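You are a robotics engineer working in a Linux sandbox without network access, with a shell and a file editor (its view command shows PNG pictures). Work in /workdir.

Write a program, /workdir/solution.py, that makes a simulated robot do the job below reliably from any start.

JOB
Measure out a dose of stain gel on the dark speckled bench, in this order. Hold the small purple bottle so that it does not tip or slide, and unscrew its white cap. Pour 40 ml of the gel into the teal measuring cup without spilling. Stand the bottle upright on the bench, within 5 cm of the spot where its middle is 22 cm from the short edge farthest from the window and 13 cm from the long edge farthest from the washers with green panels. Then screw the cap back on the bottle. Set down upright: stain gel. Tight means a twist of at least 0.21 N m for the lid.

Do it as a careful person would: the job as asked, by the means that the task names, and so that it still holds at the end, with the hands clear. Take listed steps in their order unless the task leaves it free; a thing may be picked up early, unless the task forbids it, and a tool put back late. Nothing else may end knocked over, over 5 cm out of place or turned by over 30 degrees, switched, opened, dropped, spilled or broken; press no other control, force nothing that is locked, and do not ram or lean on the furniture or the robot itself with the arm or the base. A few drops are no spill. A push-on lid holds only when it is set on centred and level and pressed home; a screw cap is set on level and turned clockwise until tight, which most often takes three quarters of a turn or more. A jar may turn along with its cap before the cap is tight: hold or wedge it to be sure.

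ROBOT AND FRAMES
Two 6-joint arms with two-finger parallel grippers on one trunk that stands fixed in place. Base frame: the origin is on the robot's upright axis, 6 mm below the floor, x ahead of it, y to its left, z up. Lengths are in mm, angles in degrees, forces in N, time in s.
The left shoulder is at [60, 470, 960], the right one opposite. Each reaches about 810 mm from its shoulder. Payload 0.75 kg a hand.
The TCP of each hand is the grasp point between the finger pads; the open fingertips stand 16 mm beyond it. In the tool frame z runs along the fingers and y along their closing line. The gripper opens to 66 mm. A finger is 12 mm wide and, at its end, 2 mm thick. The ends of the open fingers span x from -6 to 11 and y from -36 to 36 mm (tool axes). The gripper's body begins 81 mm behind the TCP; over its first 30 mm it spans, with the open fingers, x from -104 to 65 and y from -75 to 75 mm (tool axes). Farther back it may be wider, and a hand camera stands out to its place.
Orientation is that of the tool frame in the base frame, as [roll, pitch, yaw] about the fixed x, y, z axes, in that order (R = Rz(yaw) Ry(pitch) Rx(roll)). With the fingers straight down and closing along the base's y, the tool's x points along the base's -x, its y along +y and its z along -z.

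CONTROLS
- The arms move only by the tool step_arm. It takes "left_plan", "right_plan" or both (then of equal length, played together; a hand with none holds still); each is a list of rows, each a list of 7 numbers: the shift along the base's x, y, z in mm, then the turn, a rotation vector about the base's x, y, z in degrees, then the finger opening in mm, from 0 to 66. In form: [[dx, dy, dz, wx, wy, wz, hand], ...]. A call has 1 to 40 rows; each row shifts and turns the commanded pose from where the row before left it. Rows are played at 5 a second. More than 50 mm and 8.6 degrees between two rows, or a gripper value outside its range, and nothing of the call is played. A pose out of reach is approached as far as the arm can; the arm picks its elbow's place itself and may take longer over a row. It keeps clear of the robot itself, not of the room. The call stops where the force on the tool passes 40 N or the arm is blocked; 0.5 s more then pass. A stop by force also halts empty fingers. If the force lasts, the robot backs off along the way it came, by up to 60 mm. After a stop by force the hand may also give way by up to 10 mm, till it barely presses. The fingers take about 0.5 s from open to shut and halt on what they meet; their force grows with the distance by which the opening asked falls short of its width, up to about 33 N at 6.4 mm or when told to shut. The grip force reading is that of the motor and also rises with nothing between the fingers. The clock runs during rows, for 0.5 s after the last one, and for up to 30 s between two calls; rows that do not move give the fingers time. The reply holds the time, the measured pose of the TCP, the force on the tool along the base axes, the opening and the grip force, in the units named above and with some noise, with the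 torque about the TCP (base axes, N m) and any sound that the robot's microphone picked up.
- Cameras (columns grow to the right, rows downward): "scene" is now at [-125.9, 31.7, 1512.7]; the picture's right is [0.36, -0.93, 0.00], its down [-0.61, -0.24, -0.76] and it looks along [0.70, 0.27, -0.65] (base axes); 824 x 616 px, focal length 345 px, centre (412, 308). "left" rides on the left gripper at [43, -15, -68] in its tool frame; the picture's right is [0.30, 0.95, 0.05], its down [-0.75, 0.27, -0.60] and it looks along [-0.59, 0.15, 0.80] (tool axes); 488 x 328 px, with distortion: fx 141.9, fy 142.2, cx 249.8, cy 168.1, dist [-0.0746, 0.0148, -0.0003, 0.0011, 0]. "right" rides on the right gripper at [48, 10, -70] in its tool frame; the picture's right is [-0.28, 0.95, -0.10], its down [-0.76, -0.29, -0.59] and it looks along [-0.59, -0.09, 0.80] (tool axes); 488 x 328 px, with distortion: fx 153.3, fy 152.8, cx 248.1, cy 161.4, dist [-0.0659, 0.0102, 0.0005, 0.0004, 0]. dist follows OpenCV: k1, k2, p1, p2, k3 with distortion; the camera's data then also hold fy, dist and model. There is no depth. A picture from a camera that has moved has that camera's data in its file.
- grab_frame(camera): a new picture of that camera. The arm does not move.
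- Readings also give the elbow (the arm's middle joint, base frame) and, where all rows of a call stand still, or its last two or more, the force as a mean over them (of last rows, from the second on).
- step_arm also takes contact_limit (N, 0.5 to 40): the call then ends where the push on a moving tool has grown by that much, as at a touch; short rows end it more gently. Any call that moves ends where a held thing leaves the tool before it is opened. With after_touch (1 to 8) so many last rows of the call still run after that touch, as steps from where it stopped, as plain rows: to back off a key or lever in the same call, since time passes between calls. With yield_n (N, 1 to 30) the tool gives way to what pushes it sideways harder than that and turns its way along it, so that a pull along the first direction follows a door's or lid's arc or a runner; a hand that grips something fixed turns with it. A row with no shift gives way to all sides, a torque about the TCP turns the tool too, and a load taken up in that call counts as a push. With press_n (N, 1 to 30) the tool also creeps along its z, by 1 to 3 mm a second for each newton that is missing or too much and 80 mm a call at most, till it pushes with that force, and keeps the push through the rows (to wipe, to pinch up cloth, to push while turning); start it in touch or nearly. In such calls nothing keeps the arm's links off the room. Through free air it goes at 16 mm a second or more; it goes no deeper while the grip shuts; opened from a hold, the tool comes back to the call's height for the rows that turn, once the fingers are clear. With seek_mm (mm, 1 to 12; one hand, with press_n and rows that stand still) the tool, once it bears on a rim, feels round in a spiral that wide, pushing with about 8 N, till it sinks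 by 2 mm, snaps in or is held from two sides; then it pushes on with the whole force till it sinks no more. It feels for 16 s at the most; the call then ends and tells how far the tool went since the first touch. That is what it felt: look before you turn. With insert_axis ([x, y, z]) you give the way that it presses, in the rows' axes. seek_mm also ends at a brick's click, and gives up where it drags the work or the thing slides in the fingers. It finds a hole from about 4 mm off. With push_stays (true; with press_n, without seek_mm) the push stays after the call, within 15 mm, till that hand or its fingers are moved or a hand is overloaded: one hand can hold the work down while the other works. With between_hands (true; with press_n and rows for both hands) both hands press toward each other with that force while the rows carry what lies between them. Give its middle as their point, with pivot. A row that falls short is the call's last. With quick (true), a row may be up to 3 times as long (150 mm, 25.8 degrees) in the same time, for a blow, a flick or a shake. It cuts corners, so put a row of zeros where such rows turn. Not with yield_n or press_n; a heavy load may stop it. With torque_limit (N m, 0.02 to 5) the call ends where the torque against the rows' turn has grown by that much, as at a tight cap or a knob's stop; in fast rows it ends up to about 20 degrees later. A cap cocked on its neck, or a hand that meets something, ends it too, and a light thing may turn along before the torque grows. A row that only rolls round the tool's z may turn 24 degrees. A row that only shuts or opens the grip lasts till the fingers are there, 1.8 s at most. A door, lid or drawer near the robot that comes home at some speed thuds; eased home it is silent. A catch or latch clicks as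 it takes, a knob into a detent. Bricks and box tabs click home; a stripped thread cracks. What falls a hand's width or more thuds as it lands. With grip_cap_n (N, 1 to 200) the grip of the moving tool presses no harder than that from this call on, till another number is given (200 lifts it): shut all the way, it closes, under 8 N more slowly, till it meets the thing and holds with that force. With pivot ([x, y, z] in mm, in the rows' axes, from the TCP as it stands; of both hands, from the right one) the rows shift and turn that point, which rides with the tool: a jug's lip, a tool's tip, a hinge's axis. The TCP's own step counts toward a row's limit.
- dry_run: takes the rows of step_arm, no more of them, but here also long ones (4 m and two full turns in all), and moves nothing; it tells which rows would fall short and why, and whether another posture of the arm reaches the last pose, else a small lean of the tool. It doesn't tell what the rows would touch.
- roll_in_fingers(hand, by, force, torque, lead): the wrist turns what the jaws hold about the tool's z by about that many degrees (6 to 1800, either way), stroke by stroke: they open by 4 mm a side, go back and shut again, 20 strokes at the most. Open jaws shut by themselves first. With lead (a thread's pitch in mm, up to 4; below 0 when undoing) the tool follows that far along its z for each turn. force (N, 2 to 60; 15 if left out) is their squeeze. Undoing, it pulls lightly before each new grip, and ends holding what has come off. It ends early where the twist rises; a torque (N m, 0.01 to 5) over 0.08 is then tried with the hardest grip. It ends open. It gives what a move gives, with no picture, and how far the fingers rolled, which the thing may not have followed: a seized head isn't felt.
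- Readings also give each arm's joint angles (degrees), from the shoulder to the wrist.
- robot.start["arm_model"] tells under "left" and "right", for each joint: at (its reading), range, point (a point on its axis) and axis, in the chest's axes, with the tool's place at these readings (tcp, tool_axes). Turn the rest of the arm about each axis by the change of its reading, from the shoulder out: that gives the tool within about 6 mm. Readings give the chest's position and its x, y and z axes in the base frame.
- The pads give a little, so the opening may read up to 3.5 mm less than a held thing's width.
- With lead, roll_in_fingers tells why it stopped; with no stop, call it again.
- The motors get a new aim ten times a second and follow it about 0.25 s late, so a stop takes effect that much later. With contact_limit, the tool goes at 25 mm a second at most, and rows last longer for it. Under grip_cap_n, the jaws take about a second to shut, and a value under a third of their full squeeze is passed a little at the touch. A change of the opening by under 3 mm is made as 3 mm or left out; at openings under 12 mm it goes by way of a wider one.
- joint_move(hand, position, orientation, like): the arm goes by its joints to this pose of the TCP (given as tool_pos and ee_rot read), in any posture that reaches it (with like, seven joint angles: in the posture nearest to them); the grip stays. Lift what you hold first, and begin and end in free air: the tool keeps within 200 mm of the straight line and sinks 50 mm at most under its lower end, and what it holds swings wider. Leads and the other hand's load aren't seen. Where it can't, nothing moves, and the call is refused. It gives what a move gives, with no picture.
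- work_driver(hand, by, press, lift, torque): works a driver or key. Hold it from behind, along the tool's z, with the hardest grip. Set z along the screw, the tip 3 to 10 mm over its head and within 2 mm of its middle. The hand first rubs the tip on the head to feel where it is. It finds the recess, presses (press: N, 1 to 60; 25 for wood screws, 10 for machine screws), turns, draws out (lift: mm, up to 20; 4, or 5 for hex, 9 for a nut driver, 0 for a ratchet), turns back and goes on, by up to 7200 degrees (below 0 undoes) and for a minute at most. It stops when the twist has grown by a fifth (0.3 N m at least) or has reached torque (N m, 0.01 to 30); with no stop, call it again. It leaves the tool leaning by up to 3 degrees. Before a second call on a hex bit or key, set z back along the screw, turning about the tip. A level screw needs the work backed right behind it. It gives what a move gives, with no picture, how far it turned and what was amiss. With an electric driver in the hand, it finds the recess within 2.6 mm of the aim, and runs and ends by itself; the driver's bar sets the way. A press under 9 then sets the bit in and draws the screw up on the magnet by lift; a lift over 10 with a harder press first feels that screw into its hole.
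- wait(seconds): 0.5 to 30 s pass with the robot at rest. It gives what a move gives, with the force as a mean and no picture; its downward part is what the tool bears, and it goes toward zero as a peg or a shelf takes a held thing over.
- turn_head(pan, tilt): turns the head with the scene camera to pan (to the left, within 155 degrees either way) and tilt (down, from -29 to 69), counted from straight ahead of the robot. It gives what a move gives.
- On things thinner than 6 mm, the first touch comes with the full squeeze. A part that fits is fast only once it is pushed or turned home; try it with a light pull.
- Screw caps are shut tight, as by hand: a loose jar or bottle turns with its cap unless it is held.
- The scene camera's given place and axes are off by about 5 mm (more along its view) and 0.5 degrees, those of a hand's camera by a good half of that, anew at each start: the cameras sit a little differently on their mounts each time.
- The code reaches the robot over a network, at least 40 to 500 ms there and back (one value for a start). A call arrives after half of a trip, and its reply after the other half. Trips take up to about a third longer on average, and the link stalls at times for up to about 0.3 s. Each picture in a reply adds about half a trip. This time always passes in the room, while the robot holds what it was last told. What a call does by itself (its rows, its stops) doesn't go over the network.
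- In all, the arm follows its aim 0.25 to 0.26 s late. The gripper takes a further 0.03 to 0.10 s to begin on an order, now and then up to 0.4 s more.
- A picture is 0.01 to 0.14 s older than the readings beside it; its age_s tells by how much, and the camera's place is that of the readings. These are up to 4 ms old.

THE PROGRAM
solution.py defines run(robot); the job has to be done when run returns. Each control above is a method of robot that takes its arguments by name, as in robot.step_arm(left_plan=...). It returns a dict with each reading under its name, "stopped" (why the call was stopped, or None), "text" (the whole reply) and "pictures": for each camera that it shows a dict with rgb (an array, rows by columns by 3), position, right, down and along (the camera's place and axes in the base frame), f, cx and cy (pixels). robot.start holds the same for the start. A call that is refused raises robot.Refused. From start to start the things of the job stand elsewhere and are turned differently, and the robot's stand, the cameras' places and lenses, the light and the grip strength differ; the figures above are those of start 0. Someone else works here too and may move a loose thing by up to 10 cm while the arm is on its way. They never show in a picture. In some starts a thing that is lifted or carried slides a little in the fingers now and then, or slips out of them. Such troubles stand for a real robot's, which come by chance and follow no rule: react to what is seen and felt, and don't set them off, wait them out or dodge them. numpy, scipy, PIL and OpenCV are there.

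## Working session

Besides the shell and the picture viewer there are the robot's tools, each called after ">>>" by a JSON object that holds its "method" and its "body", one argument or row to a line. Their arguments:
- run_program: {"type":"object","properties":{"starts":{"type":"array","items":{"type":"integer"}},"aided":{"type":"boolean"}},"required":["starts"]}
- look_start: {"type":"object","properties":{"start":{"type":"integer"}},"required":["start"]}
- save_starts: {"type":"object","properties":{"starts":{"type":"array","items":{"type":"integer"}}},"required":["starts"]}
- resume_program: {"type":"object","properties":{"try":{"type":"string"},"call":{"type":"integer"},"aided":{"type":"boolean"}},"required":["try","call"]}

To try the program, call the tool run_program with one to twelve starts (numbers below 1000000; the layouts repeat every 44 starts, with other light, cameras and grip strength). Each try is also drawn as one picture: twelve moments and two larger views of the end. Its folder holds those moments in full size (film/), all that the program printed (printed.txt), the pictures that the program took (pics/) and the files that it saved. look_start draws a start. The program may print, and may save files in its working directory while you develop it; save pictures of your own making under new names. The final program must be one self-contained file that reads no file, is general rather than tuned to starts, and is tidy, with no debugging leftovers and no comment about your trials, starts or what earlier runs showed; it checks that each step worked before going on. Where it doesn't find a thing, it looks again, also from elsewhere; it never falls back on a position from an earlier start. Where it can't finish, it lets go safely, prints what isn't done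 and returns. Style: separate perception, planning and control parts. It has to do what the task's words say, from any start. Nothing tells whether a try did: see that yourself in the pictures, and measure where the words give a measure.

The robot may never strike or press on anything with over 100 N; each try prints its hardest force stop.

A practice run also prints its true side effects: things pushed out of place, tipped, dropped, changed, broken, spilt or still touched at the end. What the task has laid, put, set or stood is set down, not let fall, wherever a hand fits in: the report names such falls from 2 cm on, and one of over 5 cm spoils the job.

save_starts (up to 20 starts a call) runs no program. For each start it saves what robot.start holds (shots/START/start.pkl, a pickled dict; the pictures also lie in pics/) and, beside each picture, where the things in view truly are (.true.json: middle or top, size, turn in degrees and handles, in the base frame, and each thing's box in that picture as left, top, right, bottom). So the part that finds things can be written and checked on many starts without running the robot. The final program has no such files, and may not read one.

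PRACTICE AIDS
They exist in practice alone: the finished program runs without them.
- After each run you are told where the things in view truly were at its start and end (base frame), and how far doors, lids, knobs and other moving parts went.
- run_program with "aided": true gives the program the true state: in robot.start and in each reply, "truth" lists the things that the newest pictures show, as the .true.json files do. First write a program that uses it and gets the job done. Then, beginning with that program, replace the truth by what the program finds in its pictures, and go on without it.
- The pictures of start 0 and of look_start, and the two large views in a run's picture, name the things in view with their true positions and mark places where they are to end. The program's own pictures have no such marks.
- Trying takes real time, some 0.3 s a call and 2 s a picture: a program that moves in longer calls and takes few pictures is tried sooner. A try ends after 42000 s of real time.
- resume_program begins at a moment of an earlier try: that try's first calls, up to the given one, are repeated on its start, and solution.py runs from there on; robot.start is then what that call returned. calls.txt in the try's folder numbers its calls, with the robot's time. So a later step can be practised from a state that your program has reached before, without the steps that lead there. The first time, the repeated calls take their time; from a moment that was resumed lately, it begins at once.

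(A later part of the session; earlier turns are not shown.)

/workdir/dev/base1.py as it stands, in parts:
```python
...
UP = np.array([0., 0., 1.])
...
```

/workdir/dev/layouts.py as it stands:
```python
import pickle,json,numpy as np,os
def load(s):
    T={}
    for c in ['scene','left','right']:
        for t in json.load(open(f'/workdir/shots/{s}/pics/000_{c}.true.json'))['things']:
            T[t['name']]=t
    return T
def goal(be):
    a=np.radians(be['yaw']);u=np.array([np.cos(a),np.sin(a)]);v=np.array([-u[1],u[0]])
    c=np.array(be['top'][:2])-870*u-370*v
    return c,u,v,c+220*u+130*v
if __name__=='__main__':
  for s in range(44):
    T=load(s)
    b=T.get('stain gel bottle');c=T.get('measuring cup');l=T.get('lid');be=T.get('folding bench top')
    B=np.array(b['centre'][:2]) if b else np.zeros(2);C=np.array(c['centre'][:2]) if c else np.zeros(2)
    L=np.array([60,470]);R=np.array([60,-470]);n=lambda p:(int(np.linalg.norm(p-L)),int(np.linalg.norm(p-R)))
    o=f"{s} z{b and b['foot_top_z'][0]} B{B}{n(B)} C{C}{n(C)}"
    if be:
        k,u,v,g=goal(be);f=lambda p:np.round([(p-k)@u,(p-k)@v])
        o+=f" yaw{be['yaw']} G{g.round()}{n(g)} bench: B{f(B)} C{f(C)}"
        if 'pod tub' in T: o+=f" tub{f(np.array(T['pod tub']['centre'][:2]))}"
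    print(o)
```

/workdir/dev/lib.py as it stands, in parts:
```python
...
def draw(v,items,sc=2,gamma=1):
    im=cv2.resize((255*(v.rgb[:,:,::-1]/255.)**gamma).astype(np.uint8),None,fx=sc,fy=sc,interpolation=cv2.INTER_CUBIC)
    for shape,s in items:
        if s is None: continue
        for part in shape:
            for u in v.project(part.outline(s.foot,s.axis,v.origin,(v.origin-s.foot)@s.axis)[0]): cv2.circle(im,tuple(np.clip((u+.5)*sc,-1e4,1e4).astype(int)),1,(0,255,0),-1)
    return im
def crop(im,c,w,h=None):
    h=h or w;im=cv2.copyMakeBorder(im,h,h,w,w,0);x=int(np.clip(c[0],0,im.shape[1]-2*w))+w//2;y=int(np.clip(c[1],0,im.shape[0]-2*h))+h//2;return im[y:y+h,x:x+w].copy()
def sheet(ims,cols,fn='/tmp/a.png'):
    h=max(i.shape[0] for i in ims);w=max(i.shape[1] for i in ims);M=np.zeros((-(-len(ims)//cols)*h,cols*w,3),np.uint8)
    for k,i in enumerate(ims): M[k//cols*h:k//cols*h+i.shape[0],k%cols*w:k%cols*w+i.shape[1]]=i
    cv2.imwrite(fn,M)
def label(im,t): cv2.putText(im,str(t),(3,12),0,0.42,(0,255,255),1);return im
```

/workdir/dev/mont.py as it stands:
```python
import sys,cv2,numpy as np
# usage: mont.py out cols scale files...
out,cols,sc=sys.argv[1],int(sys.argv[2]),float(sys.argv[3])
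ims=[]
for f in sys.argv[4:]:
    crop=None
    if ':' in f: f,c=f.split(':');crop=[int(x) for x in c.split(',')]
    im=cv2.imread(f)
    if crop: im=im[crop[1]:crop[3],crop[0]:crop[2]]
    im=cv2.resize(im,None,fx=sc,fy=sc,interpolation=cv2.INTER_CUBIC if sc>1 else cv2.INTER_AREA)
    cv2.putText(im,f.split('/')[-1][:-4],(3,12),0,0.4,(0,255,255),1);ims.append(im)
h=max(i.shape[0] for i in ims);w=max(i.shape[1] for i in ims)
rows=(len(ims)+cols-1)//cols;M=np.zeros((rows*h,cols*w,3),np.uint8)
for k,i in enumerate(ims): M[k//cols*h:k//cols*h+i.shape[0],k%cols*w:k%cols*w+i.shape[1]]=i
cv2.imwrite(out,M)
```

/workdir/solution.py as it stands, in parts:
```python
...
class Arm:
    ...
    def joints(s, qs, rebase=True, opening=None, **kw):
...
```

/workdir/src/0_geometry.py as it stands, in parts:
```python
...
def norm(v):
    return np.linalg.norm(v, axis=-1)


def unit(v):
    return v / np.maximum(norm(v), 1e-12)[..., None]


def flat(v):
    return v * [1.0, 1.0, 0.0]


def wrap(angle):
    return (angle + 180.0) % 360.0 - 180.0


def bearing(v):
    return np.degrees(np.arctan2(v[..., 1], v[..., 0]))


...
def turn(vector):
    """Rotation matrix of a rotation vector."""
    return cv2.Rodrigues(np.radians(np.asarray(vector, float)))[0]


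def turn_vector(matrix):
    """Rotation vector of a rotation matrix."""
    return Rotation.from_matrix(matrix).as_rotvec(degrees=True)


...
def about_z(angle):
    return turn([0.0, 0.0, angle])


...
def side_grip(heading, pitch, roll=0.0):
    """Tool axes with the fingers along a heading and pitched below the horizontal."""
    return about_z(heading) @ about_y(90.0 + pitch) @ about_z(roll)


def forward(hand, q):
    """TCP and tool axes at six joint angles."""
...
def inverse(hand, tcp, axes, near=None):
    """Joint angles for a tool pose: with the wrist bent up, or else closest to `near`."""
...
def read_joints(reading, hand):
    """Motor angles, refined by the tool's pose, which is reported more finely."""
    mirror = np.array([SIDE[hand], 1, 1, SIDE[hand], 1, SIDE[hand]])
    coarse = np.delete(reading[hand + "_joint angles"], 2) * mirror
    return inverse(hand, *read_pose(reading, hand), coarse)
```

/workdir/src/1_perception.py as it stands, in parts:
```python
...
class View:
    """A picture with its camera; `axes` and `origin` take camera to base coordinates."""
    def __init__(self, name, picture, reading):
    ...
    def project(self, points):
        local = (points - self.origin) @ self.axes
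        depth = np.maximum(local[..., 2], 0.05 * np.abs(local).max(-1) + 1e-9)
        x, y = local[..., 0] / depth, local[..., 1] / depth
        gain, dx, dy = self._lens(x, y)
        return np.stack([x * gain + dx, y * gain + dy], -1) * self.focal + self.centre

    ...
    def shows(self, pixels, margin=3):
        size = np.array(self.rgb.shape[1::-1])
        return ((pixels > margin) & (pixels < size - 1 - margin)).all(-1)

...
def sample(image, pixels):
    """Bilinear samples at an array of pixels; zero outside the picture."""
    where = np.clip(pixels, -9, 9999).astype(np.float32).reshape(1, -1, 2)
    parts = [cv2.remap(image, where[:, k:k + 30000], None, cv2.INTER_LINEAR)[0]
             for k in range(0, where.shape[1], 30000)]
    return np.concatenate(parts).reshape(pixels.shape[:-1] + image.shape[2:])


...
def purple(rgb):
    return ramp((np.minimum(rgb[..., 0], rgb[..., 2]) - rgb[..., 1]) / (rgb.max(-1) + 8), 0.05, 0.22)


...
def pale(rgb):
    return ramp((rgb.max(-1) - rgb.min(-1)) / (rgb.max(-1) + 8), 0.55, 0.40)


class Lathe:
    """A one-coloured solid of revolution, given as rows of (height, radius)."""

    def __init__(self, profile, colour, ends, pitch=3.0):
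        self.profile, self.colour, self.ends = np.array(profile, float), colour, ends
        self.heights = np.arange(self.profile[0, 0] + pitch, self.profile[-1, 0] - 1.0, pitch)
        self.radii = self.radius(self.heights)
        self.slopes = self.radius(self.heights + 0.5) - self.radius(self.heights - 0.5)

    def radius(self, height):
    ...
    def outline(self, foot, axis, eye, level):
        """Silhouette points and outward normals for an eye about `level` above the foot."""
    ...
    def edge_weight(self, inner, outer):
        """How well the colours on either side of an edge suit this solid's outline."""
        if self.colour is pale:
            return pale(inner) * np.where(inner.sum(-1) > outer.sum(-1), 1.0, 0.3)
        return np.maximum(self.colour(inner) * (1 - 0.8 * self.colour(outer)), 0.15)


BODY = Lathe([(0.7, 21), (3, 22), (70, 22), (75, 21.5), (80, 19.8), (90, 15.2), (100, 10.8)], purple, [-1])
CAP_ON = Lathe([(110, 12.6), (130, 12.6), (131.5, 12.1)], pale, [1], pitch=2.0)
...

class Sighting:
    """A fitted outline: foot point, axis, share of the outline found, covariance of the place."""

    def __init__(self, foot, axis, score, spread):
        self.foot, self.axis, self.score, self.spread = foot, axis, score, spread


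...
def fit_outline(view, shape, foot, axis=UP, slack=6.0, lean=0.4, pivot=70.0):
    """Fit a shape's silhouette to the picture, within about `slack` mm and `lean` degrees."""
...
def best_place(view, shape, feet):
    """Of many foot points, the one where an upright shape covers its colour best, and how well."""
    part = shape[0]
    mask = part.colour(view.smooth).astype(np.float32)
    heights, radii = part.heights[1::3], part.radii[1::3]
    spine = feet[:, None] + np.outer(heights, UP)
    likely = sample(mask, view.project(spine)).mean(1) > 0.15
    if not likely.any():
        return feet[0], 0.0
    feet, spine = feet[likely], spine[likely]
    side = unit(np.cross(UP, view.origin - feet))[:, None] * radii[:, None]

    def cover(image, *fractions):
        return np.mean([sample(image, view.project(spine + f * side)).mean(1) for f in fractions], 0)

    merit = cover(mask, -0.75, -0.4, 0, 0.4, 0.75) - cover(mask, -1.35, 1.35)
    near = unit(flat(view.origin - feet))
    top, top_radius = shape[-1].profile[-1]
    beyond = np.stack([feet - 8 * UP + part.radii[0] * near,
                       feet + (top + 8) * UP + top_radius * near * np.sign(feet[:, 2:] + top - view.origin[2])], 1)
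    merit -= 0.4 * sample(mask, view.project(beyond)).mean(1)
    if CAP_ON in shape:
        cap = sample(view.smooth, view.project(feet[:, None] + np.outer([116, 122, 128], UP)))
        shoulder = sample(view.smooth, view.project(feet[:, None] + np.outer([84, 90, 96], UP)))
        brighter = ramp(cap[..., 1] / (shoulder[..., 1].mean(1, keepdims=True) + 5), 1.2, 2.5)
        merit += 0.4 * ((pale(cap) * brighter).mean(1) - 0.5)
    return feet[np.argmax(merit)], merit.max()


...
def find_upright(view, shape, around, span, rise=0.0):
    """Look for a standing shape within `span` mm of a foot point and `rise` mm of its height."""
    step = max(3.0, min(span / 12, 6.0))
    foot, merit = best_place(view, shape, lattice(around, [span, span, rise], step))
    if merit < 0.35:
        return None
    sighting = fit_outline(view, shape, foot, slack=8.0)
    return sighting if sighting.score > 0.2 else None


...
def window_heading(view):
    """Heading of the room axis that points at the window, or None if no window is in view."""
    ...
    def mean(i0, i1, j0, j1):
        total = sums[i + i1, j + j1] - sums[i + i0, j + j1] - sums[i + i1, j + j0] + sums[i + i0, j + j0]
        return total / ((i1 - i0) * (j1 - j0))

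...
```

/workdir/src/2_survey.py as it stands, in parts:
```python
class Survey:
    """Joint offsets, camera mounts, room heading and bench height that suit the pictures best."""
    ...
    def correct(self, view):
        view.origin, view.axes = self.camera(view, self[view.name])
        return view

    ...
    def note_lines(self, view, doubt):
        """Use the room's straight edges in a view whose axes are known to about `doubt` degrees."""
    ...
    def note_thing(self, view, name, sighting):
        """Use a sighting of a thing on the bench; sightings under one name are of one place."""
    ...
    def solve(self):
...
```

View /tmp/a.png

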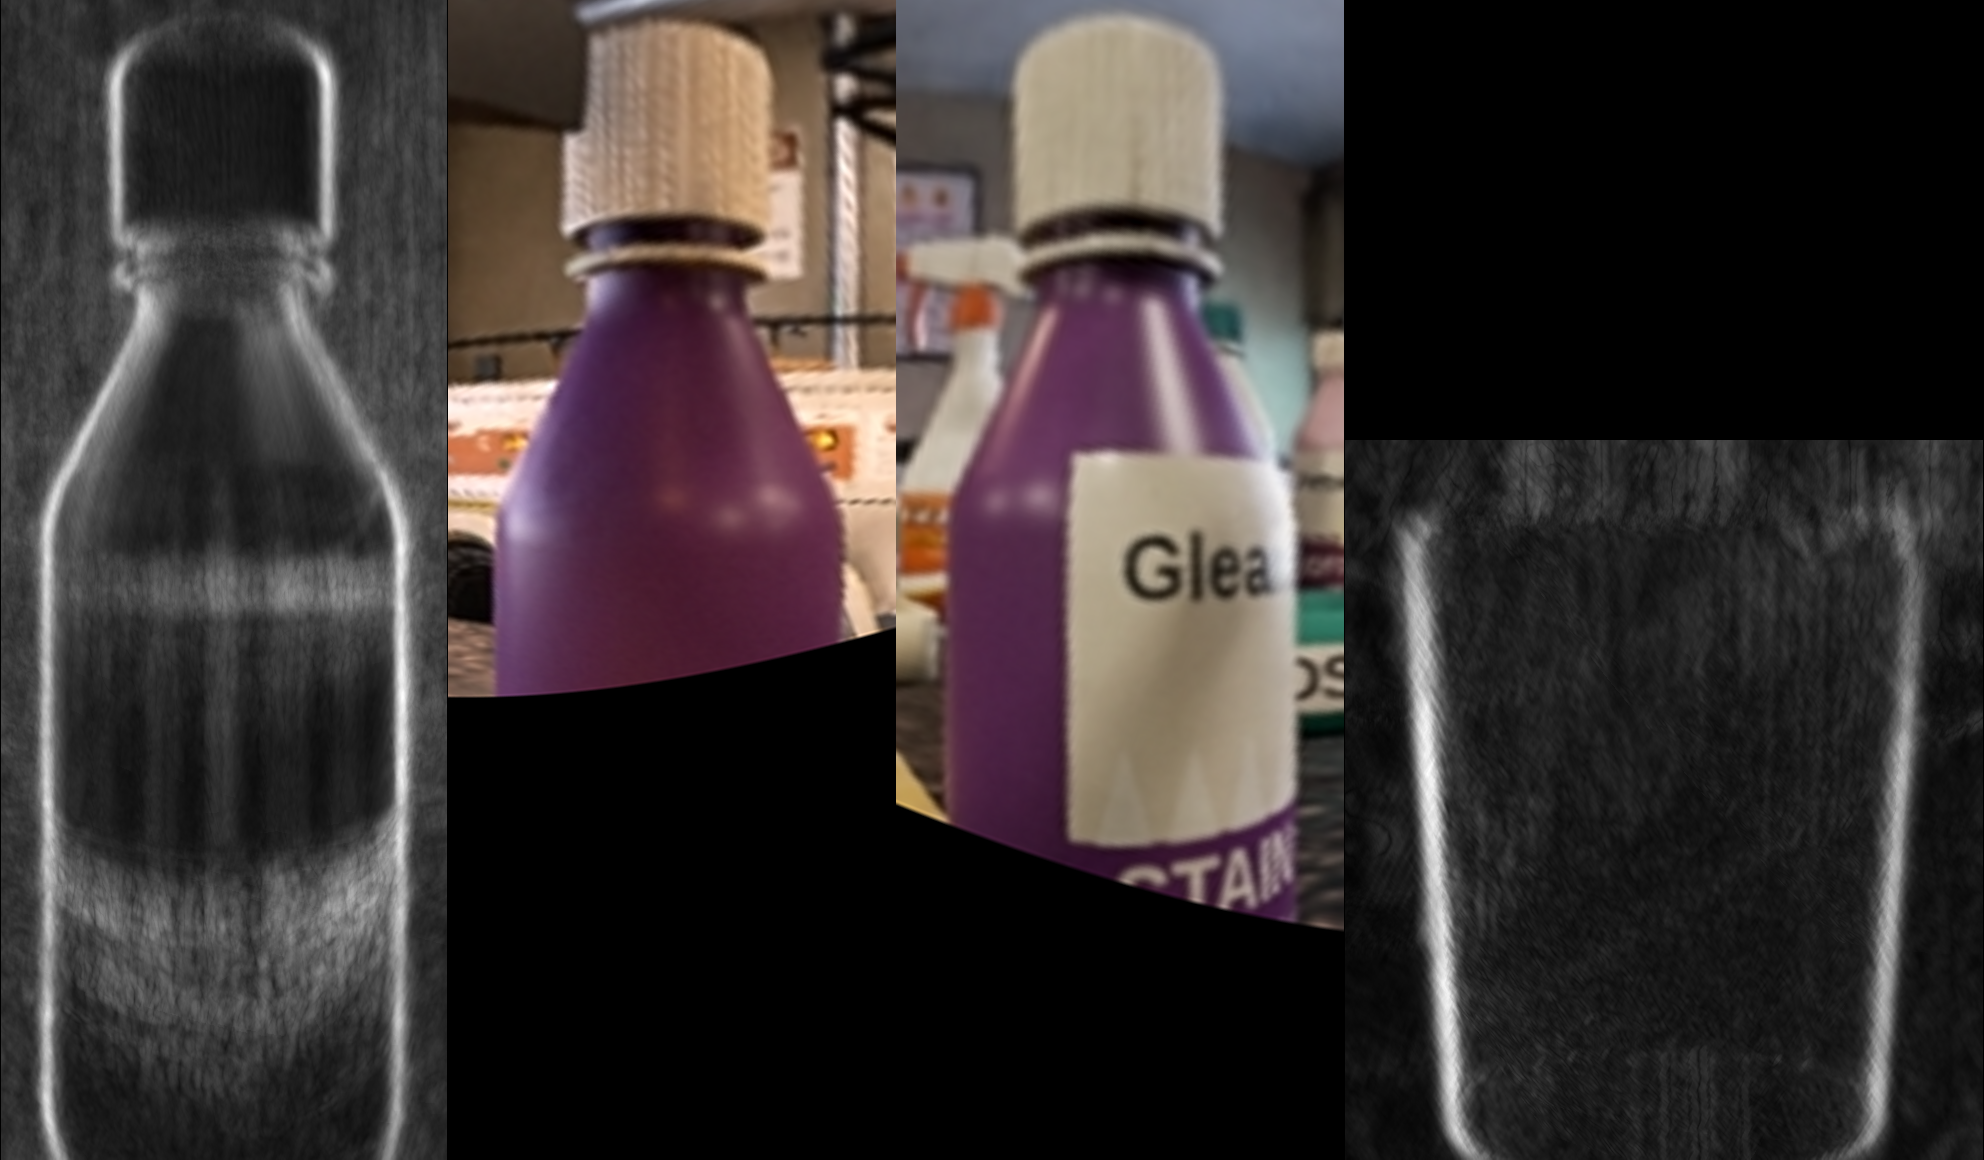

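```bash
cd /workdir && python - <<'EOF'
import re
p='src/1_perception.py';s=open(p).read()
s=s.replace('''class Lathe:
    """A one-coloured''','''def labelled(rgb):
    return np.maximum(purple(rgb), 0.6 * pale(rgb))


class Lathe:
    """A one-coloured''')
s=s.replace('''    def __init__(self, profile, colour, ends, pitch=3.0):''','''    def __init__(self, profile, colour, ends=(), pitch=3.0):''')
s=s.replace('''        return np.maximum(self.colour(inner) * (1 - 0.8 * self.colour(outer)), 0.15)
''','''        own = purple if self.colour is labelled else self.colour
        return np.maximum(self.colour(inner), 0.3) * (1 - 0.85 * own(outer))
''')
a=s.index('BODY = Lathe');b=s.index('class Sighting')
s=s[:a]+'''BASE = Lathe([(0.7, 21.0), (3, 22.0), (38, 22.0)], purple, [-1])
LABEL = Lathe([(36, 22.1), (73, 22.1), (77, 21.3)], labelled)
CONE = Lathe([(77, 21.3), (80, 20.1), (100, 10.1)], purple, pitch=2.0)
CAP_ON = Lathe([(110, 13.1), (130, 13.1), (131.5, 12.5)], pale, [1], pitch=2.0)
CUP_WALL = Lathe([(0.5, 26.3), (75, 31.3)], teal, [-1, 1])
SHUT_BOTTLE, CUP = (BASE, LABEL, CONE, CAP_ON), (CUP_WALL,)


'''+s[b:]
s=s.replace('''    heights, radii = part.heights[1::3], part.radii[1::3]
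''','''    heights, radii = np.hstack([[p.heights, p.radii] for p in shape if p.colour is part.colour])[:, 1::3]
''')
s=s.replace('''    likely = sample(mask, view.project(spine)).mean(1) > 0.15
''','''    likely = sample(mask, view.project(spine)).mean(1) > 0.12
''')
s=s.replace('''    def cover(image, *fractions):
        return np.mean([sample(image, view.project(spine + f * side)).mean(1) for f in fractions], 0)

    merit = cover(mask, -0.75, -0.4, 0, 0.4, 0.75) - cover(mask, -1.35, 1.35)
''','''    def cover(*fractions):
        return np.mean([sample(mask, view.project(spine + f * side)).mean(1) for f in fractions], 0)

    merit = cover(-0.75, -0.4, 0, 0.4, 0.75) - cover(-1.3, 1.3)
''')
s=s.replace('''    if merit < 0.35:
        return None
    sighting = fit_outline(view, shape, foot, slack=8.0)
    return sighting if sighting.score > 0.2 else None
''','''    if merit < 0.2:
        return None
    sight = foot + 0.7 * shape[-1].profile[-1, 0] * UP - view.origin
    trials = [foot + k * min(0.1 * norm(sight), 12.0) * unit(sight) for k in range(-2, 3)]
    sighting = max((fit_outline(view, shape, trial) for trial in trials), key=lambda s: s.score)
    return sighting if sighting.score > 0.2 else None
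''')
open(p,'w').write(s)
EOF
cd dev && python mkset.py && cat > t_fit.py <<'EOF'
from lib import *
D=pickle.load(open('/tmp/set1.pkl','rb'));ims=[];rng=np.random.default_rng(0)
for nm,shape in (('stain gel bottle',SHUT_BOTTLE),('measuring cup',CUP)):
  E=[];t=time.time()
  for k,(s,name,pic,rd,o,R,T) in enumerate(D):
    if nm not in T: continue
    v=View(name,pic,rd);v.origin,v.axes=o,R;P=T[nm]
    vis=np.mean(v.shows(v.project(np.vstack([p.outline(P,UP,o,(o-P)[2])[0] for p in shape]))))
    if vis<(.3 if nm[0]=='s' else .8): continue
    f=find_upright(v,shape,P+rng.normal(size=3)*[8,8,4],36,12);g=fit_outline(v,shape,P,slack=3)
    near=unit(flat(P-o));F=np.array([near,np.cross(UP,near),UP]);e=F@(f.foot-P) if f else np.full(3,99.);E.append([*e,f.score if f else 0])
    if norm(e)>max(4,.03*norm(P-o)):
        print(k,s,name,nm[0],f'vis {vis:.2f} d {norm(flat(P-o)):.0f}',e,f and round(f.score,2),'from truth',F@(g.foot-P),round(g.score,2))
        ims.append(label(crop(draw(v,[(shape,f)],2),2*v.project(P+70*UP),360),k))
  E=np.array(E);print(nm,len(E),'median',np.median(E,0).round(2),'mad',np.median(abs(E),0),'score pct',np.percentile(E[:,3],[2,10,50])*100,f'{(time.time()-t)/len(E):.2f}s')
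sheet(ims[:15],5)
EOF
python t_fit.py
```

```text
0 [ 2.  -1.4  3.4  0.   0.1  0.   1.  -0.2  0.2 -2.   0.6  5.4] [-1.7  1.4 -0.   0.1  0.1  0.1 -0.3  0.2 -0.2  0.3  1.  -1.6] [ 0.5  2.2  4.9 -0.2  0.4 -0. ] 885.6826398728665
6 [-1.8 -1.8 -1.5 -0.  -0.3 -0.2 -0.6  0.3 -0.   1.9  0.2  7. ] [ 0.9  0.1  3.   0.1  0.3  0.2 -0.2 -0.1 -0.2 -0.4  1.8 -3.6] [-0.8  0.3 -0.7  0.2  0.2 -0.1] 871.5447992034374
26 [-0.1  1.  -4.6 -0.   0.1  0.1 -1.7 -1.   0.6  3.2 -2.3  1.3] [-0.6  2.3 -3.5  0.2 -0.1 -0.1 -2.1 -0.8 -0.1  6.   1.2 -1.6] [ 2.9  2.2  2.6 -0.2  0.2 -0.1] 873.338150643502
75 26 left s vis 0.50 d 143 [ 9.1 -0.5  1.8] 0.43 from truth [-3.4  0.  -0.7] 0.44
101 26 right s vis 0.68 d 149 [-26.3   4.9   3.9] 0.44 from truth [-0.9  0.4 -1. ] 0.35
stain gel bottle 108 median [0.6 0.1 0.1 0.6] mad [0.9 0.3 0.5 0.6] score pct [40.9 46.8 59.7] 0.15s
3 0 left m vis 1.00 d 254 [46.1  5.9 -2.1] 0.66 from truth [ 0.6  0.2 -0.3] 0.55
16 0 left m vis 1.00 d 232 [ 20.2  -1.6 -14.4] 0.3 from truth [-3.7  0.8  2.7] 0.34
24 0 right m vis 1.00 d 266 [38.8 -5.  -0.4] 0.43 from truth [-0.8 -0.3  0.3] 0.41
25 0 right m vis 0.83 d 263 [99. 99. 99.] None from truth [-0.7  2.  -1.5] 0.07
26 0 right m vis 1.00 d 266 [99. 99. 99.] None from truth [-0.5 -1.3  3.9] 0.11
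30 0 right m vis 1.00 d 284 [ 76.8  -9.8 -22.3] 0.46 from truth [-0.4 -0.6  0.1] 0.44
38 6 left m vis 1.00 d 336 [ 4.3 23.6 -0.7] 0.34 from truth [-0.4  0.7 -0.6] 0.47
39 6 left m vis 1.00 d 340 [99. 99. 99.] None from truth [ 0.9  3.8 -7. ] 0.1
52 6 left m vis 1.00 d 332 [99. 99. 99.] None from truth [ 0.4 -0.8 -0.4] 0.2
67 6 right m vis 1.00 d 311 [99. 99. 99.] None from truth [-0.4 -1.9  1.1] 0.11
73 26 left m vis 0.83 d 483 [99. 99. 99.] None from truth [ -1.6 -11.6  -3.2] 0.09
78 26 left m vis 1.00 d 438 [99. 99. 99.] None from truth [-0.1 -3.9  3. ] 0.05
81 26 left m vis 1.00 d 443 [99. 99. 99.] None from truth [ 0.3 -3.8 -0.3] 0.07
85 26 left m vis 1.00 d 463 [ 51.1  -3.4 -13.2] 0.24 from truth [-1.4  0.9 -0.1] 0.19
88 26 left m vis 1.00 d 471 [99. 99. 99.] None from truth [ 0.8 -3.1  0.7] 0.08
101 26 right m vis 1.00 d 343 [99. 99. 99.] None from truth [  1.3   0.6 -11. ] 0.21
103 26 right m vis 0.89 d 297 [99. 99. 99.] None from truth [3.  0.6 5.8] 0.05
measuring cup 74 median [-0.7 -0.   0.6  0.7] mad [3.7 0.4 1.  0.7] score pct [ 0.  0. 71.] 0.09s
```

```bash
cd /workdir/dev && cat > a9.py <<'EOF'
from lib import *
import layouts,json,collections
d=pickle.load(open('../shots/0/start.pkl','rb'));am=d['arm_model']
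for h in HANDS: print(h,[(j['at'],j['range']) for j in (am[h]['joints'] if 'joints' in am[h] else [])] or am[h])
A=collections.defaultdict(list)
for s in range(44):
    T=layouts.load(s);be=T.get('folding bench top')
    if not be: print(s,[(k,t.get('centre')) for k,t in T.items() if 'peg' not in k[-3:]]);continue
    R=about_z(be['yaw']);c=np.array(be['top'])-R@[900,400,0]
    for k,t in T.items():
        if 'centre' in t and 'size' in t: A[k].append(np.r_[(t['centre']-c)@R,t['size'],wrap(t['yaw']-be['yaw'])])
for k,a in A.items(): a=np.array(a);print(k,len(a),a.min(0)[[0,1,6]],a.max(0)[[0,1,6]],a[0,3:6])
EOF
python a9.py; python mont.py /tmp/a.png 2 0.9 ../shots/{11,39,41,23}/pics/000_scene.png
```

```text
left {'at': [60.29, 26.74, 0.0, 29.92, 0.13, 124.2, 60.23], 'range': [[-175.0, 175.0], [-104.0, 70.0], [0.0, 0.0], [2.0, 178.0], [-175.0, 175.0], [-105.0, 126.0], [-175.0, 175.0]], 'point': [[60.0, 470.0, -48.0], [60.0, 470.0, 0.0], [60.0, 470.0, 0.0], [153.2, 306.6, 241.1], [236.1, 161.4, 351.0], [277.5, 88.9, 406.0], [276.5, 90.1, 301.3]], 'axis': [[0.0, 0.0, -1.0], [0.8686, 0.4956, 0.0], [0.0, 0.0, 0.0], [0.8686, 0.4956, 0.0], [-0.414, 0.7256, -0.5496], [0.8692, 0.4945, -0.0019], [0.0091, -0.0121, 0.9999]], 'slides': [False, False, False, False, False, False, False], 'tcp': [275.7, 91.3, 206.3], 'tool_axes': [[-1.0, 0.0015, 0.0083], [0.0016, 0.9999, 0.012], [-0.0083, 0.0121, -0.9999]]}
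right {'at': [49.55, 7.12, 0.0, 60.05, 0.02, 113.58, 49.43], 'range': [[-175.0, 175.0], [-104.0, 70.0], [0.0, 0.0], [2.0, 178.0], [-175.0, 175.0], [-105.0, 126.0], [-175.0, 175.0]], 'point': [[60.0, -470.0, -48.1], [60.0, -470.0, 0.0], [60.0, -470.0, 0.0], [122.5, -396.7, 290.3], [242.0, -256.4, 367.9], [301.8, -186.3, 406.7], [300.9, -187.3, 301.9]], 'axis': [[0.0, 0.0, 1.0], [-0.761, 0.6487, 0.0], [0.0, 0.0, 0.0], [-0.761, 0.6487, 0.0], [0.5979, 0.7014, 0.3879], [-0.7611, 0.6486, 0.0003], [-0.0087, -0.0098, -0.9999]], 'slides': [False, False, False, False, False, False, False], 'tcp': [300.2, -188.3, 207.0], 'tool_axes': [[-1.0, -0.0014, 0.008], [-0.0015, 1.0, -0.0097], [-0.0079, -0.0098, -0.9999]]}
11 [('stain gel bottle', [456.0, -539.0, 943.0]), ('measuring cup', [425.0, -678.0, 917.0]), ('lid', [456.0, -539.0, 1001.0])]
39 [('stain gel bottle', [490.0, -487.0, 942.0]), ('measuring cup', [403.0, -690.0, 916.0]), ('lid', [490.0, -487.0, 999.0])]
stain gel bottle 42 [  57.3   32.2 -179. ] [321.6 269.3 170. ] [ 44.  44. 128.]
measuring cup 42 [ 203.1   38.4 -172. ] [469.9 256.2 170. ] [66. 64. 75.]
lid 41 [  57.3   32.2 -174. ] [321.6 269.3 162. ] [25. 25. 22.]
dolly peg 30 [  88.8  551.9 -180. ] [257.  677.9 178. ] [93. 14. 14.]
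detergent pod 22 [267.1 263.3 -32. ] [369.  459.2  53. ] [43. 43. 19.]
peg tray 15 [135.3 599.3 -28. ] [185.8 692.9  30. ] [240. 150.  35.]
pod tub 11 [307.1 329.3 -34. ] [362.  436.2  49. ] [170. 118.  45.]
```

View /tmp/a.png

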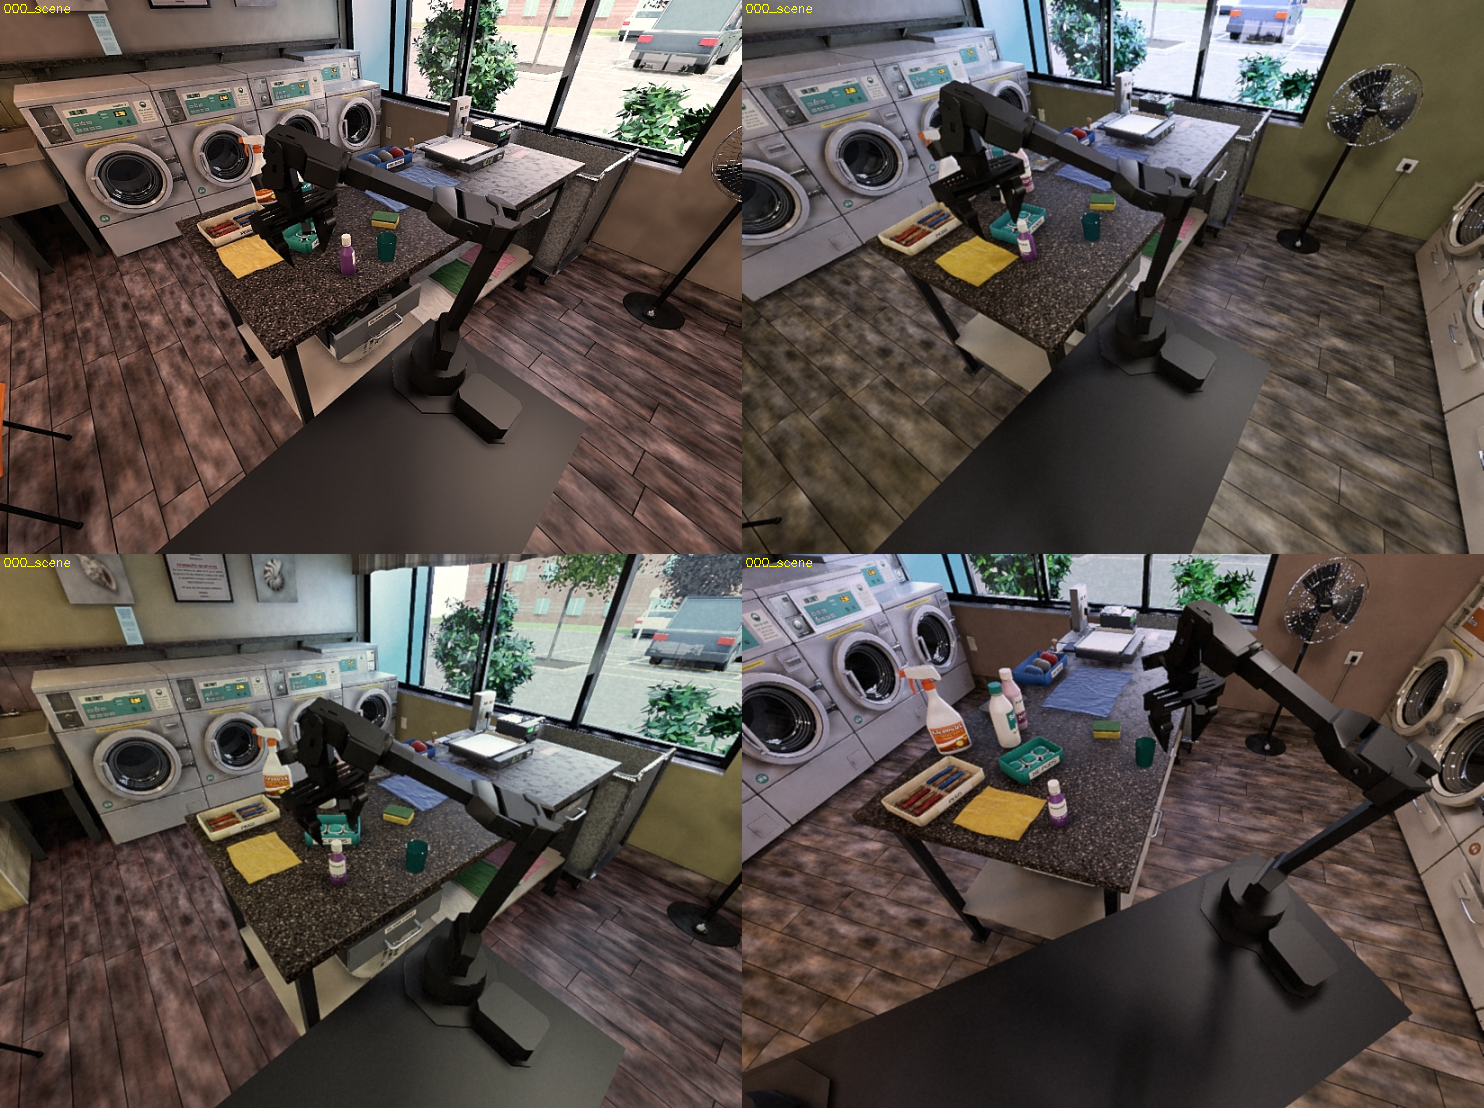

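```bash
cd /workdir && cat > src/4_control.py <<'EOF'


# =============================================================================
# Control
# =============================================================================

PLAY = np.array([0.12, 1.0, 0.35, 0.3, 0.3, 0.2])  # how far friction keeps each joint behind its aim
OPEN = 66.0


class Trouble(Exception):
    """A step of the job can't be finished."""


class Rig:
    """The robot with its latest reading, its two arms and its calibration."""

    def __init__(self, robot):
        self.robot, self.survey = robot, Survey()
        self.reading = robot.wait(seconds=0.5)
        self.arms = {hand: Arm(self, hand) for hand in HANDS}

    def call(self, control, **arguments):
        self.reading = getattr(self.robot, control)(**arguments)

    def look(self, camera):
        picture = self.robot.grab_frame(camera=camera)["pictures"][camera]
        return self.survey.correct(View(camera, picture, self.reading))


class Arm:
    """One arm, moved in calibrated poses and aimed ahead by the play of its joints."""

    def __init__(self, rig, hand):
        self.rig, self.hand = rig, hand
        self.aim, self.lead, self.opening = self.motors, np.zeros(6), OPEN

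    @property
    def motors(self):
        return read_joints(self.rig.reading, self.hand)

    @property
    def offsets(self):
        return self.rig.survey.offsets(self.hand)

    @property
    def pose(self):
        return forward(self.hand, self.motors + self.offsets)

    @property
    def aimed_pose(self):
        return forward(self.hand, self.aim + self.offsets)

    @property
    def width(self):
        return self.rig.reading[self.hand + "_grip_width"]

    def look(self):
        return self.rig.look(self.hand)

    def take_stock(self):
        """Count further moves from where the arm has got to."""
        motors = self.motors
        self.aim, self.lead = motors, np.clip(self.aim + self.lead - motors, -PLAY, PLAY)

    def rows(self, path):
        rows, (tcp, axes) = [], forward(self.hand, self.aim + self.lead)
        for motors in path:
            self.aim, self.lead = motors, np.clip(self.lead + 8 * (motors - self.aim), -PLAY, PLAY)
            next_tcp, next_axes = forward(self.hand, self.aim + self.lead)
            rows.append([*(next_tcp - tcp), *turn_vector(next_axes @ axes.T), self.opening])
            tcp, axes = next_tcp, next_axes
        return np.array(rows).tolist()

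    def play(self, path, **options):
        for first in range(0, len(path), 40):
            self.rig.call("step_arm", **{self.hand + "_plan": self.rows(path[first:first + 40])}, **options)

    def follow(self, poses, **options):
        path = [self.aim]
        for tcp, axes in poses:
            path.append(inverse(self.hand, tcp, axes, path[-1] + self.offsets) - self.offsets)
        self.play(path[1:], **options)

    def line(self, tcp, axes, stride=20.0, swing=5.0, **options):
        """Move straight on from the last aim."""
        start, start_axes = self.aimed_pose
        spin = turn_vector(axes @ start_axes.T)
        count = int(max(norm(tcp - start) / stride, norm(spin) / swing)) + 1
        shares = np.arange(1, count + 1) / count
        self.follow([(start + s * (tcp - start), turn(s * spin) @ start_axes) for s in shares], **options)

    def go(self, tcp, axes, within=1.5, **options):
        """Move through free air until the readings agree with the pose."""
        for _ in range(6):
            self.take_stock()
            self.line(tcp, axes, **options)
            if norm(self.pose[0] - tcp) < within:
                break

    def swing(self, joints, step=6.0):
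        """Move all joints evenly to these angles."""
        self.take_stock()
        for count in range(2, 200):
            path = np.linspace(self.aim, joints - self.offsets, count)
            poses = [forward(self.hand, q) for q in path]
            if all(norm(b[0] - a[0]) < 6 * step and norm(turn_vector(b[1] @ a[1].T)) < step
                   for a, b in zip(poses, poses[1:])):
                break
        self.play(path[1:])

    def jump(self, motors):
        """Change the wrist's posture, which rows can't do."""
        tcp, axes = forward(self.hand, motors)
        side = SIDE[self.hand]
        self.rig.call("joint_move", hand=self.hand, position=tcp.tolist(),
                      orientation=Rotation.from_matrix(axes).as_euler("xyz", degrees=True).tolist(),
                      like=np.insert(motors * [side, 1, 1, side, 1, side], 2, 0.0).tolist())
        self.aim, self.lead = self.motors, np.zeros(6)

    def grip(self, opening, **options):
        self.opening = opening
        self.play([self.aim] * 2, **options)
EOF
cat > dev/dbg.py <<'EOF'


# ---- development only ----
import pickle, time, traceback
np.set_printoptions(precision=1, suppress=True, linewidth=220)
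LOG, TRUTH = [], {}
_F = open('dbg.txt', 'w')
def dbg(*a): print(*a, file=_F); _F.flush()
def thing(r, name):
    for x in r.get('truth') or []:
        if x['name'] == name and (name != 'lid' or x['size'][0] < 27): return x
def _call(self, control, **a):
    r = self.reading = getattr(self.robot, control)(**a); self.n = getattr(self, 'n', 1) + 1
    extra = [l for l in r['text'].split('\n') if not l.startswith(('left_', 'right_', 't:', 'chest', 'head', 'left joints', 'right joints', 'truth'))]
    for h in HANDS:
        if h + '_plan' in a or a.get('hand') == h:
            s = self.arms[h]; p, R = s.pose; p2, R2 = s.aimed_pose
            dbg(f"  #{self.n} {control[:4]}{len(a.get(h+'_plan', []))} t={r['t']} {h[0]} p={p} e={p-p2} er={turn_vector(R@R2.T)} F={np.array(r[h+'_ft_force'])} M={r[h+'_moment']} w={r[h+'_grip_width']} g={r[h+'_grasp_force']} q={s.motors.round()}", r['stopped'] or '', extra or '')
def _look(self, camera):
    r = self.robot.grab_frame(camera=camera); self.n = getattr(self, 'n', 1) + 1
    v = self.survey.correct(View(camera, r['pictures'][camera], self.reading))
    LOG.append(dict(n=self.n, cam=camera, r=r, rd=self.reading, origin=v.origin, axes=v.axes, poses={h: a.pose for h, a in self.arms.items()}))
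    ts = [t for t in (thing(r, n) for n in ('stain gel bottle', 'lid', 'measuring cup')) if t]
    TRUTH.update({t['name']: t for t in ts})
    dbg(f'  #{self.n} look', camera, *[(t['name'][:3], t['centre'], t['yaw'], t['tilt'], {k: x for k, x in t.items() if k not in ('name', 'centre', 'yaw', 'tilt', 'size', 'box', 'foot_top_z')} or '') for t in ts])
    return v
Rig.call, Rig.look = _call, _look
_run = run
def run(robot):
    try: _run(robot)
    except Exception: dbg(traceback.format_exc()); print(traceback.format_exc()[-600:])
    finally: pickle.dump(LOG, open('log.pkl', 'wb'))
EOF
cat > dev/e5.py <<'EOF'


def prepare(rig):
    S = rig.survey
    v0 = rig.look('scene')
    b = find_upright(v0, SHUT_BOTTLE, np.array([500, 0, 880.]), 900)
    for a in rig.arms.values():
        a.swing(np.array([0, -25, 125, 0, 12, 0.])); a.jump(np.array([0, -25, 130, 0, -20, 0.]))
    rig.call('turn_head', pan=float(bearing(b.foot - v0.origin)), tilt=38)
    v = rig.look('scene'); S['heading'] = window_heading(v); S.note_lines(v, .5); S.solve(); S.correct(v)
    b = find_upright(v, SHUT_BOTTLE, np.array([500, 0, 880.]), 900); c = find_upright(v, CUP, np.array([500, 0, 880.]), 900)
    S.note_thing(v, 'bottle', b); S.note_thing(v, 'cup', c); S.solve()
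    dbg('scene', b.foot, c.foot, S['bottle'], S['cup'], S.height)
    for a in rig.arms.values():
        V = [a.look()]; P = np.r_[S['bottle'], S.height]; y0 = bearing(P - SHOULDER[a.hand])
        for k, (dy, pitch, roll, back, z) in enumerate([(0, 5, 0, 140, 220), (20, 15, -70, 90, 180), (25, 22, 0, 90, 150), (0, 10, 0, 110, 170), (-25, 22, 0, 90, 150), (-20, 15, 70, 90, 180)]):
            R = side_grip(y0 + dy, pitch, roll); p = P + z * UP - back * unit(flat(R[:, 2]))
            a.swing(inverse(a.hand, p, R)); V.append(a.look())
        for doubt in (5, 1):
            for v in V: S.note_lines(v, doubt)
            S.solve()
        for v in V[1:]:
            for nm, shape in (('bottle', SHUT_BOTTLE), ('cup', CUP)):
                f = find_upright(S.correct(v), shape, np.r_[S[nm], S.height], 42, 20)
                dbg(nm, f and (f.foot, round(f.score, 2)))
                if f and f.score > .4: S.note_thing(v, nm, f)
        S.solve(); dbg(a.hand, S[a.hand], S['bottle'], S['cup'], S.height)
        R = side_grip(y0, 5); a.swing(inverse(a.hand, P + 200 * UP - 140 * unit(flat(R[:, 2])), R))


def run(robot):
    rig = Rig(robot); S = rig.survey
    prepare(rig)
    A, B = rig.arms['right'], rig.arms['left']
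    P = np.r_[S['bottle'], S.height]
    R = side_grip(bearing(P - SHOULDER[A.hand]) + 25, 10); f = unit(flat(R[:, 2]))
    A.go(P + 130 * UP - 90 * f, R, within=15); A.go(P + 68 * UP - 50 * f, R, within=5)
    s = find_upright(A.look(), SHUT_BOTTLE, P, 20, 6); P = s.foot; dbg('pre', P, s.score)
    A.go(P + 67 * UP, R, stride=10); s = fit_outline(A.look(), SHUT_BOTTLE, P, slack=3); dbg('at', s.foot, s.score)
    A.grip(0); s = fit_outline(A.look(), SHUT_BOTTLE, P, slack=3); dbg('held', s.foot, s.score, (s.foot + 67 * UP - A.pose[0]) @ A.pose[1])
    y0 = bearing(P - SHOULDER[B.hand]); R = side_grip(y0 - 35, 5); f = unit(flat(R[:, 2]))
    B.go(P + 160 * UP - 90 * f, R, within=15); B.go(P + 121 * UP - 45 * f, R, within=5)
    s = find_upright(B.look(), SHUT_BOTTLE, P, 20, 6); dbg('pre', s.foot, s.score); c = s.foot + 121 * UP
    B.opening = 50
    dbg('STATE', rig.n, repr(S.state.tolist()), c.tolist())
    for k in range(9):
        B.go(c, R, stride=10); s = fit_outline(B.look(), SHUT_BOTTLE, c - 121 * UP, slack=3, lean=1, pivot=121); dbg('at', s.foot + 121 * s.axis, s.axis * 57, s.score)
        B.grip(0)
        B.follow([(c, side_grip(y0 + a, 5)) for a in np.arange(-30, 26, 5)])
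        s = fit_outline(B.look(), SHUT_BOTTLE, c - 121 * UP, slack=3, lean=1, pivot=121); dbg('turned', s.foot + 121 * s.axis, s.axis * 57, s.score, (s.foot + 121 * s.axis - B.pose[0]) @ B.pose[1], A.pose[0])
        A.look()
        B.grip(50); B.take_stock()
        B.follow([(c, side_grip(y0 + a, 5)) for a in np.arange(20, -36, -5)])
    rig.look('scene')
EOF
cat > dev/mk.sh <<'EOF'
#!/bin/sh
# usage: mk.sh experiment.py...   -> solution.py with debugging
cd /workdir && cat src/[0-4]*.py "$@" dev/dbg.py > solution.py && python -c "import ast;ast.parse(open('solution.py').read())"
EOF
chmod +x dev/mk.sh; sed -i '1i\\n' src/1_perception.py; dev/mk.sh dev/e5.py
```

```text
(no output)
```

>>> {"method": "run_program", "body": {
  "starts": [0],
  "aided": true
}}

```text
start 0: the program ran to its end; ended at 184 s after 125 calls; force stops 0; side effects: stain bottle is still touched; picture: runs/009_start0/film.png
truly, at the start (base frame, mm): stain gel bottle middle [497.0, -44.0, 950.0], turned 31.0 degrees; measuring cup middle [635.0, -12.0, 923.0], turned -123.0 degrees; folding bench top top [1213.0, 114.0, 886.0], turned -4.0 degrees; lid middle [497.0, -44.0, 1006.0], turned 31.0 degrees; yellow cleaning cloth middle [442.0, 165.0, 887.0], its own corners [[515.0, 57.0, 888.0], [534.0, 253.0, 887.0], [376.0, 270.0, 887.0], [357.0, 74.0, 887.0]], 100% lying open; dolly peg middle [421.0, 321.0, 897.0], turned -9.0 degrees; dolly peg middle [425.0, 347.0, 897.0], turned -9.0 degrees; dolly peg middle [429.0, 373.0, 897.0], turned -9.0 degrees; detergent pod middle [598.0, 166.0, 899.0], turned -30.0 degrees; dolly peg middle [524.0, 305.0, 897.0], turned 171.0 degrees; dolly peg middle [433.0, 398.0, 897.0], turned -9.0 degrees; peg tray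 middle [481.0, 365.0, 903.0], turned -9.0 degrees; dolly peg middle [528.0, 331.0, 897.0], turned 171.0 degrees
truly, at the end (base frame, mm): stain gel bottle middle [498.0, -48.0, 951.0], turned 34.0 degrees; measuring cup middle [635.0, -12.0, 923.0], turned -123.0 degrees; folding bench top top [1213.0, 114.0, 886.0], turned -4.0 degrees; lid middle [498.0, -51.0, 1010.0], turned -140.0 degrees; yellow cleaning cloth middle [442.0, 165.0, 887.0], its own corners [[515.0, 57.0, 888.0], [534.0, 253.0, 887.0], [376.0, 270.0, 887.0], [357.0, 74.0, 887.0]], 100% lying open; detergent pod middle [598.0, 166.0, 899.0], turned -30.0 degrees; detergent pod middle [691.0, 113.0, 899.0], turned -28.0 degrees; pod tub middle [658.0, 161.0, 908.0], turned -31.0 degrees; detergent pod middle [673.0, 178.0, 899.0], turned -33.0 degrees; detergent pod middle [719.0, 157.0, 899.0], turned -27.0 degrees; dolly peg middle [524.0, 305.0, 897.0], turned 171.0 degrees; dolly peg middle [528.0, 331.0, 897.0], turned 171.0 degrees; dolly peg middle [421.0, 321.0, 897.0], turned -9.0 degrees; dolly peg middle [532.0, 356.0, 897.0], turned 171.0 degrees; dolly peg middle [425.0, 347.0, 897.0], turned -9.0 degrees; peg tray middle [481.0, 365.0, 903.0], turned -9.0 degrees
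truly, parts that move: spray bottle trigger turns from 0 (shut) to 20 (open) degrees: -0 at the start, -0 to -0 on the way, -0 at the end
```

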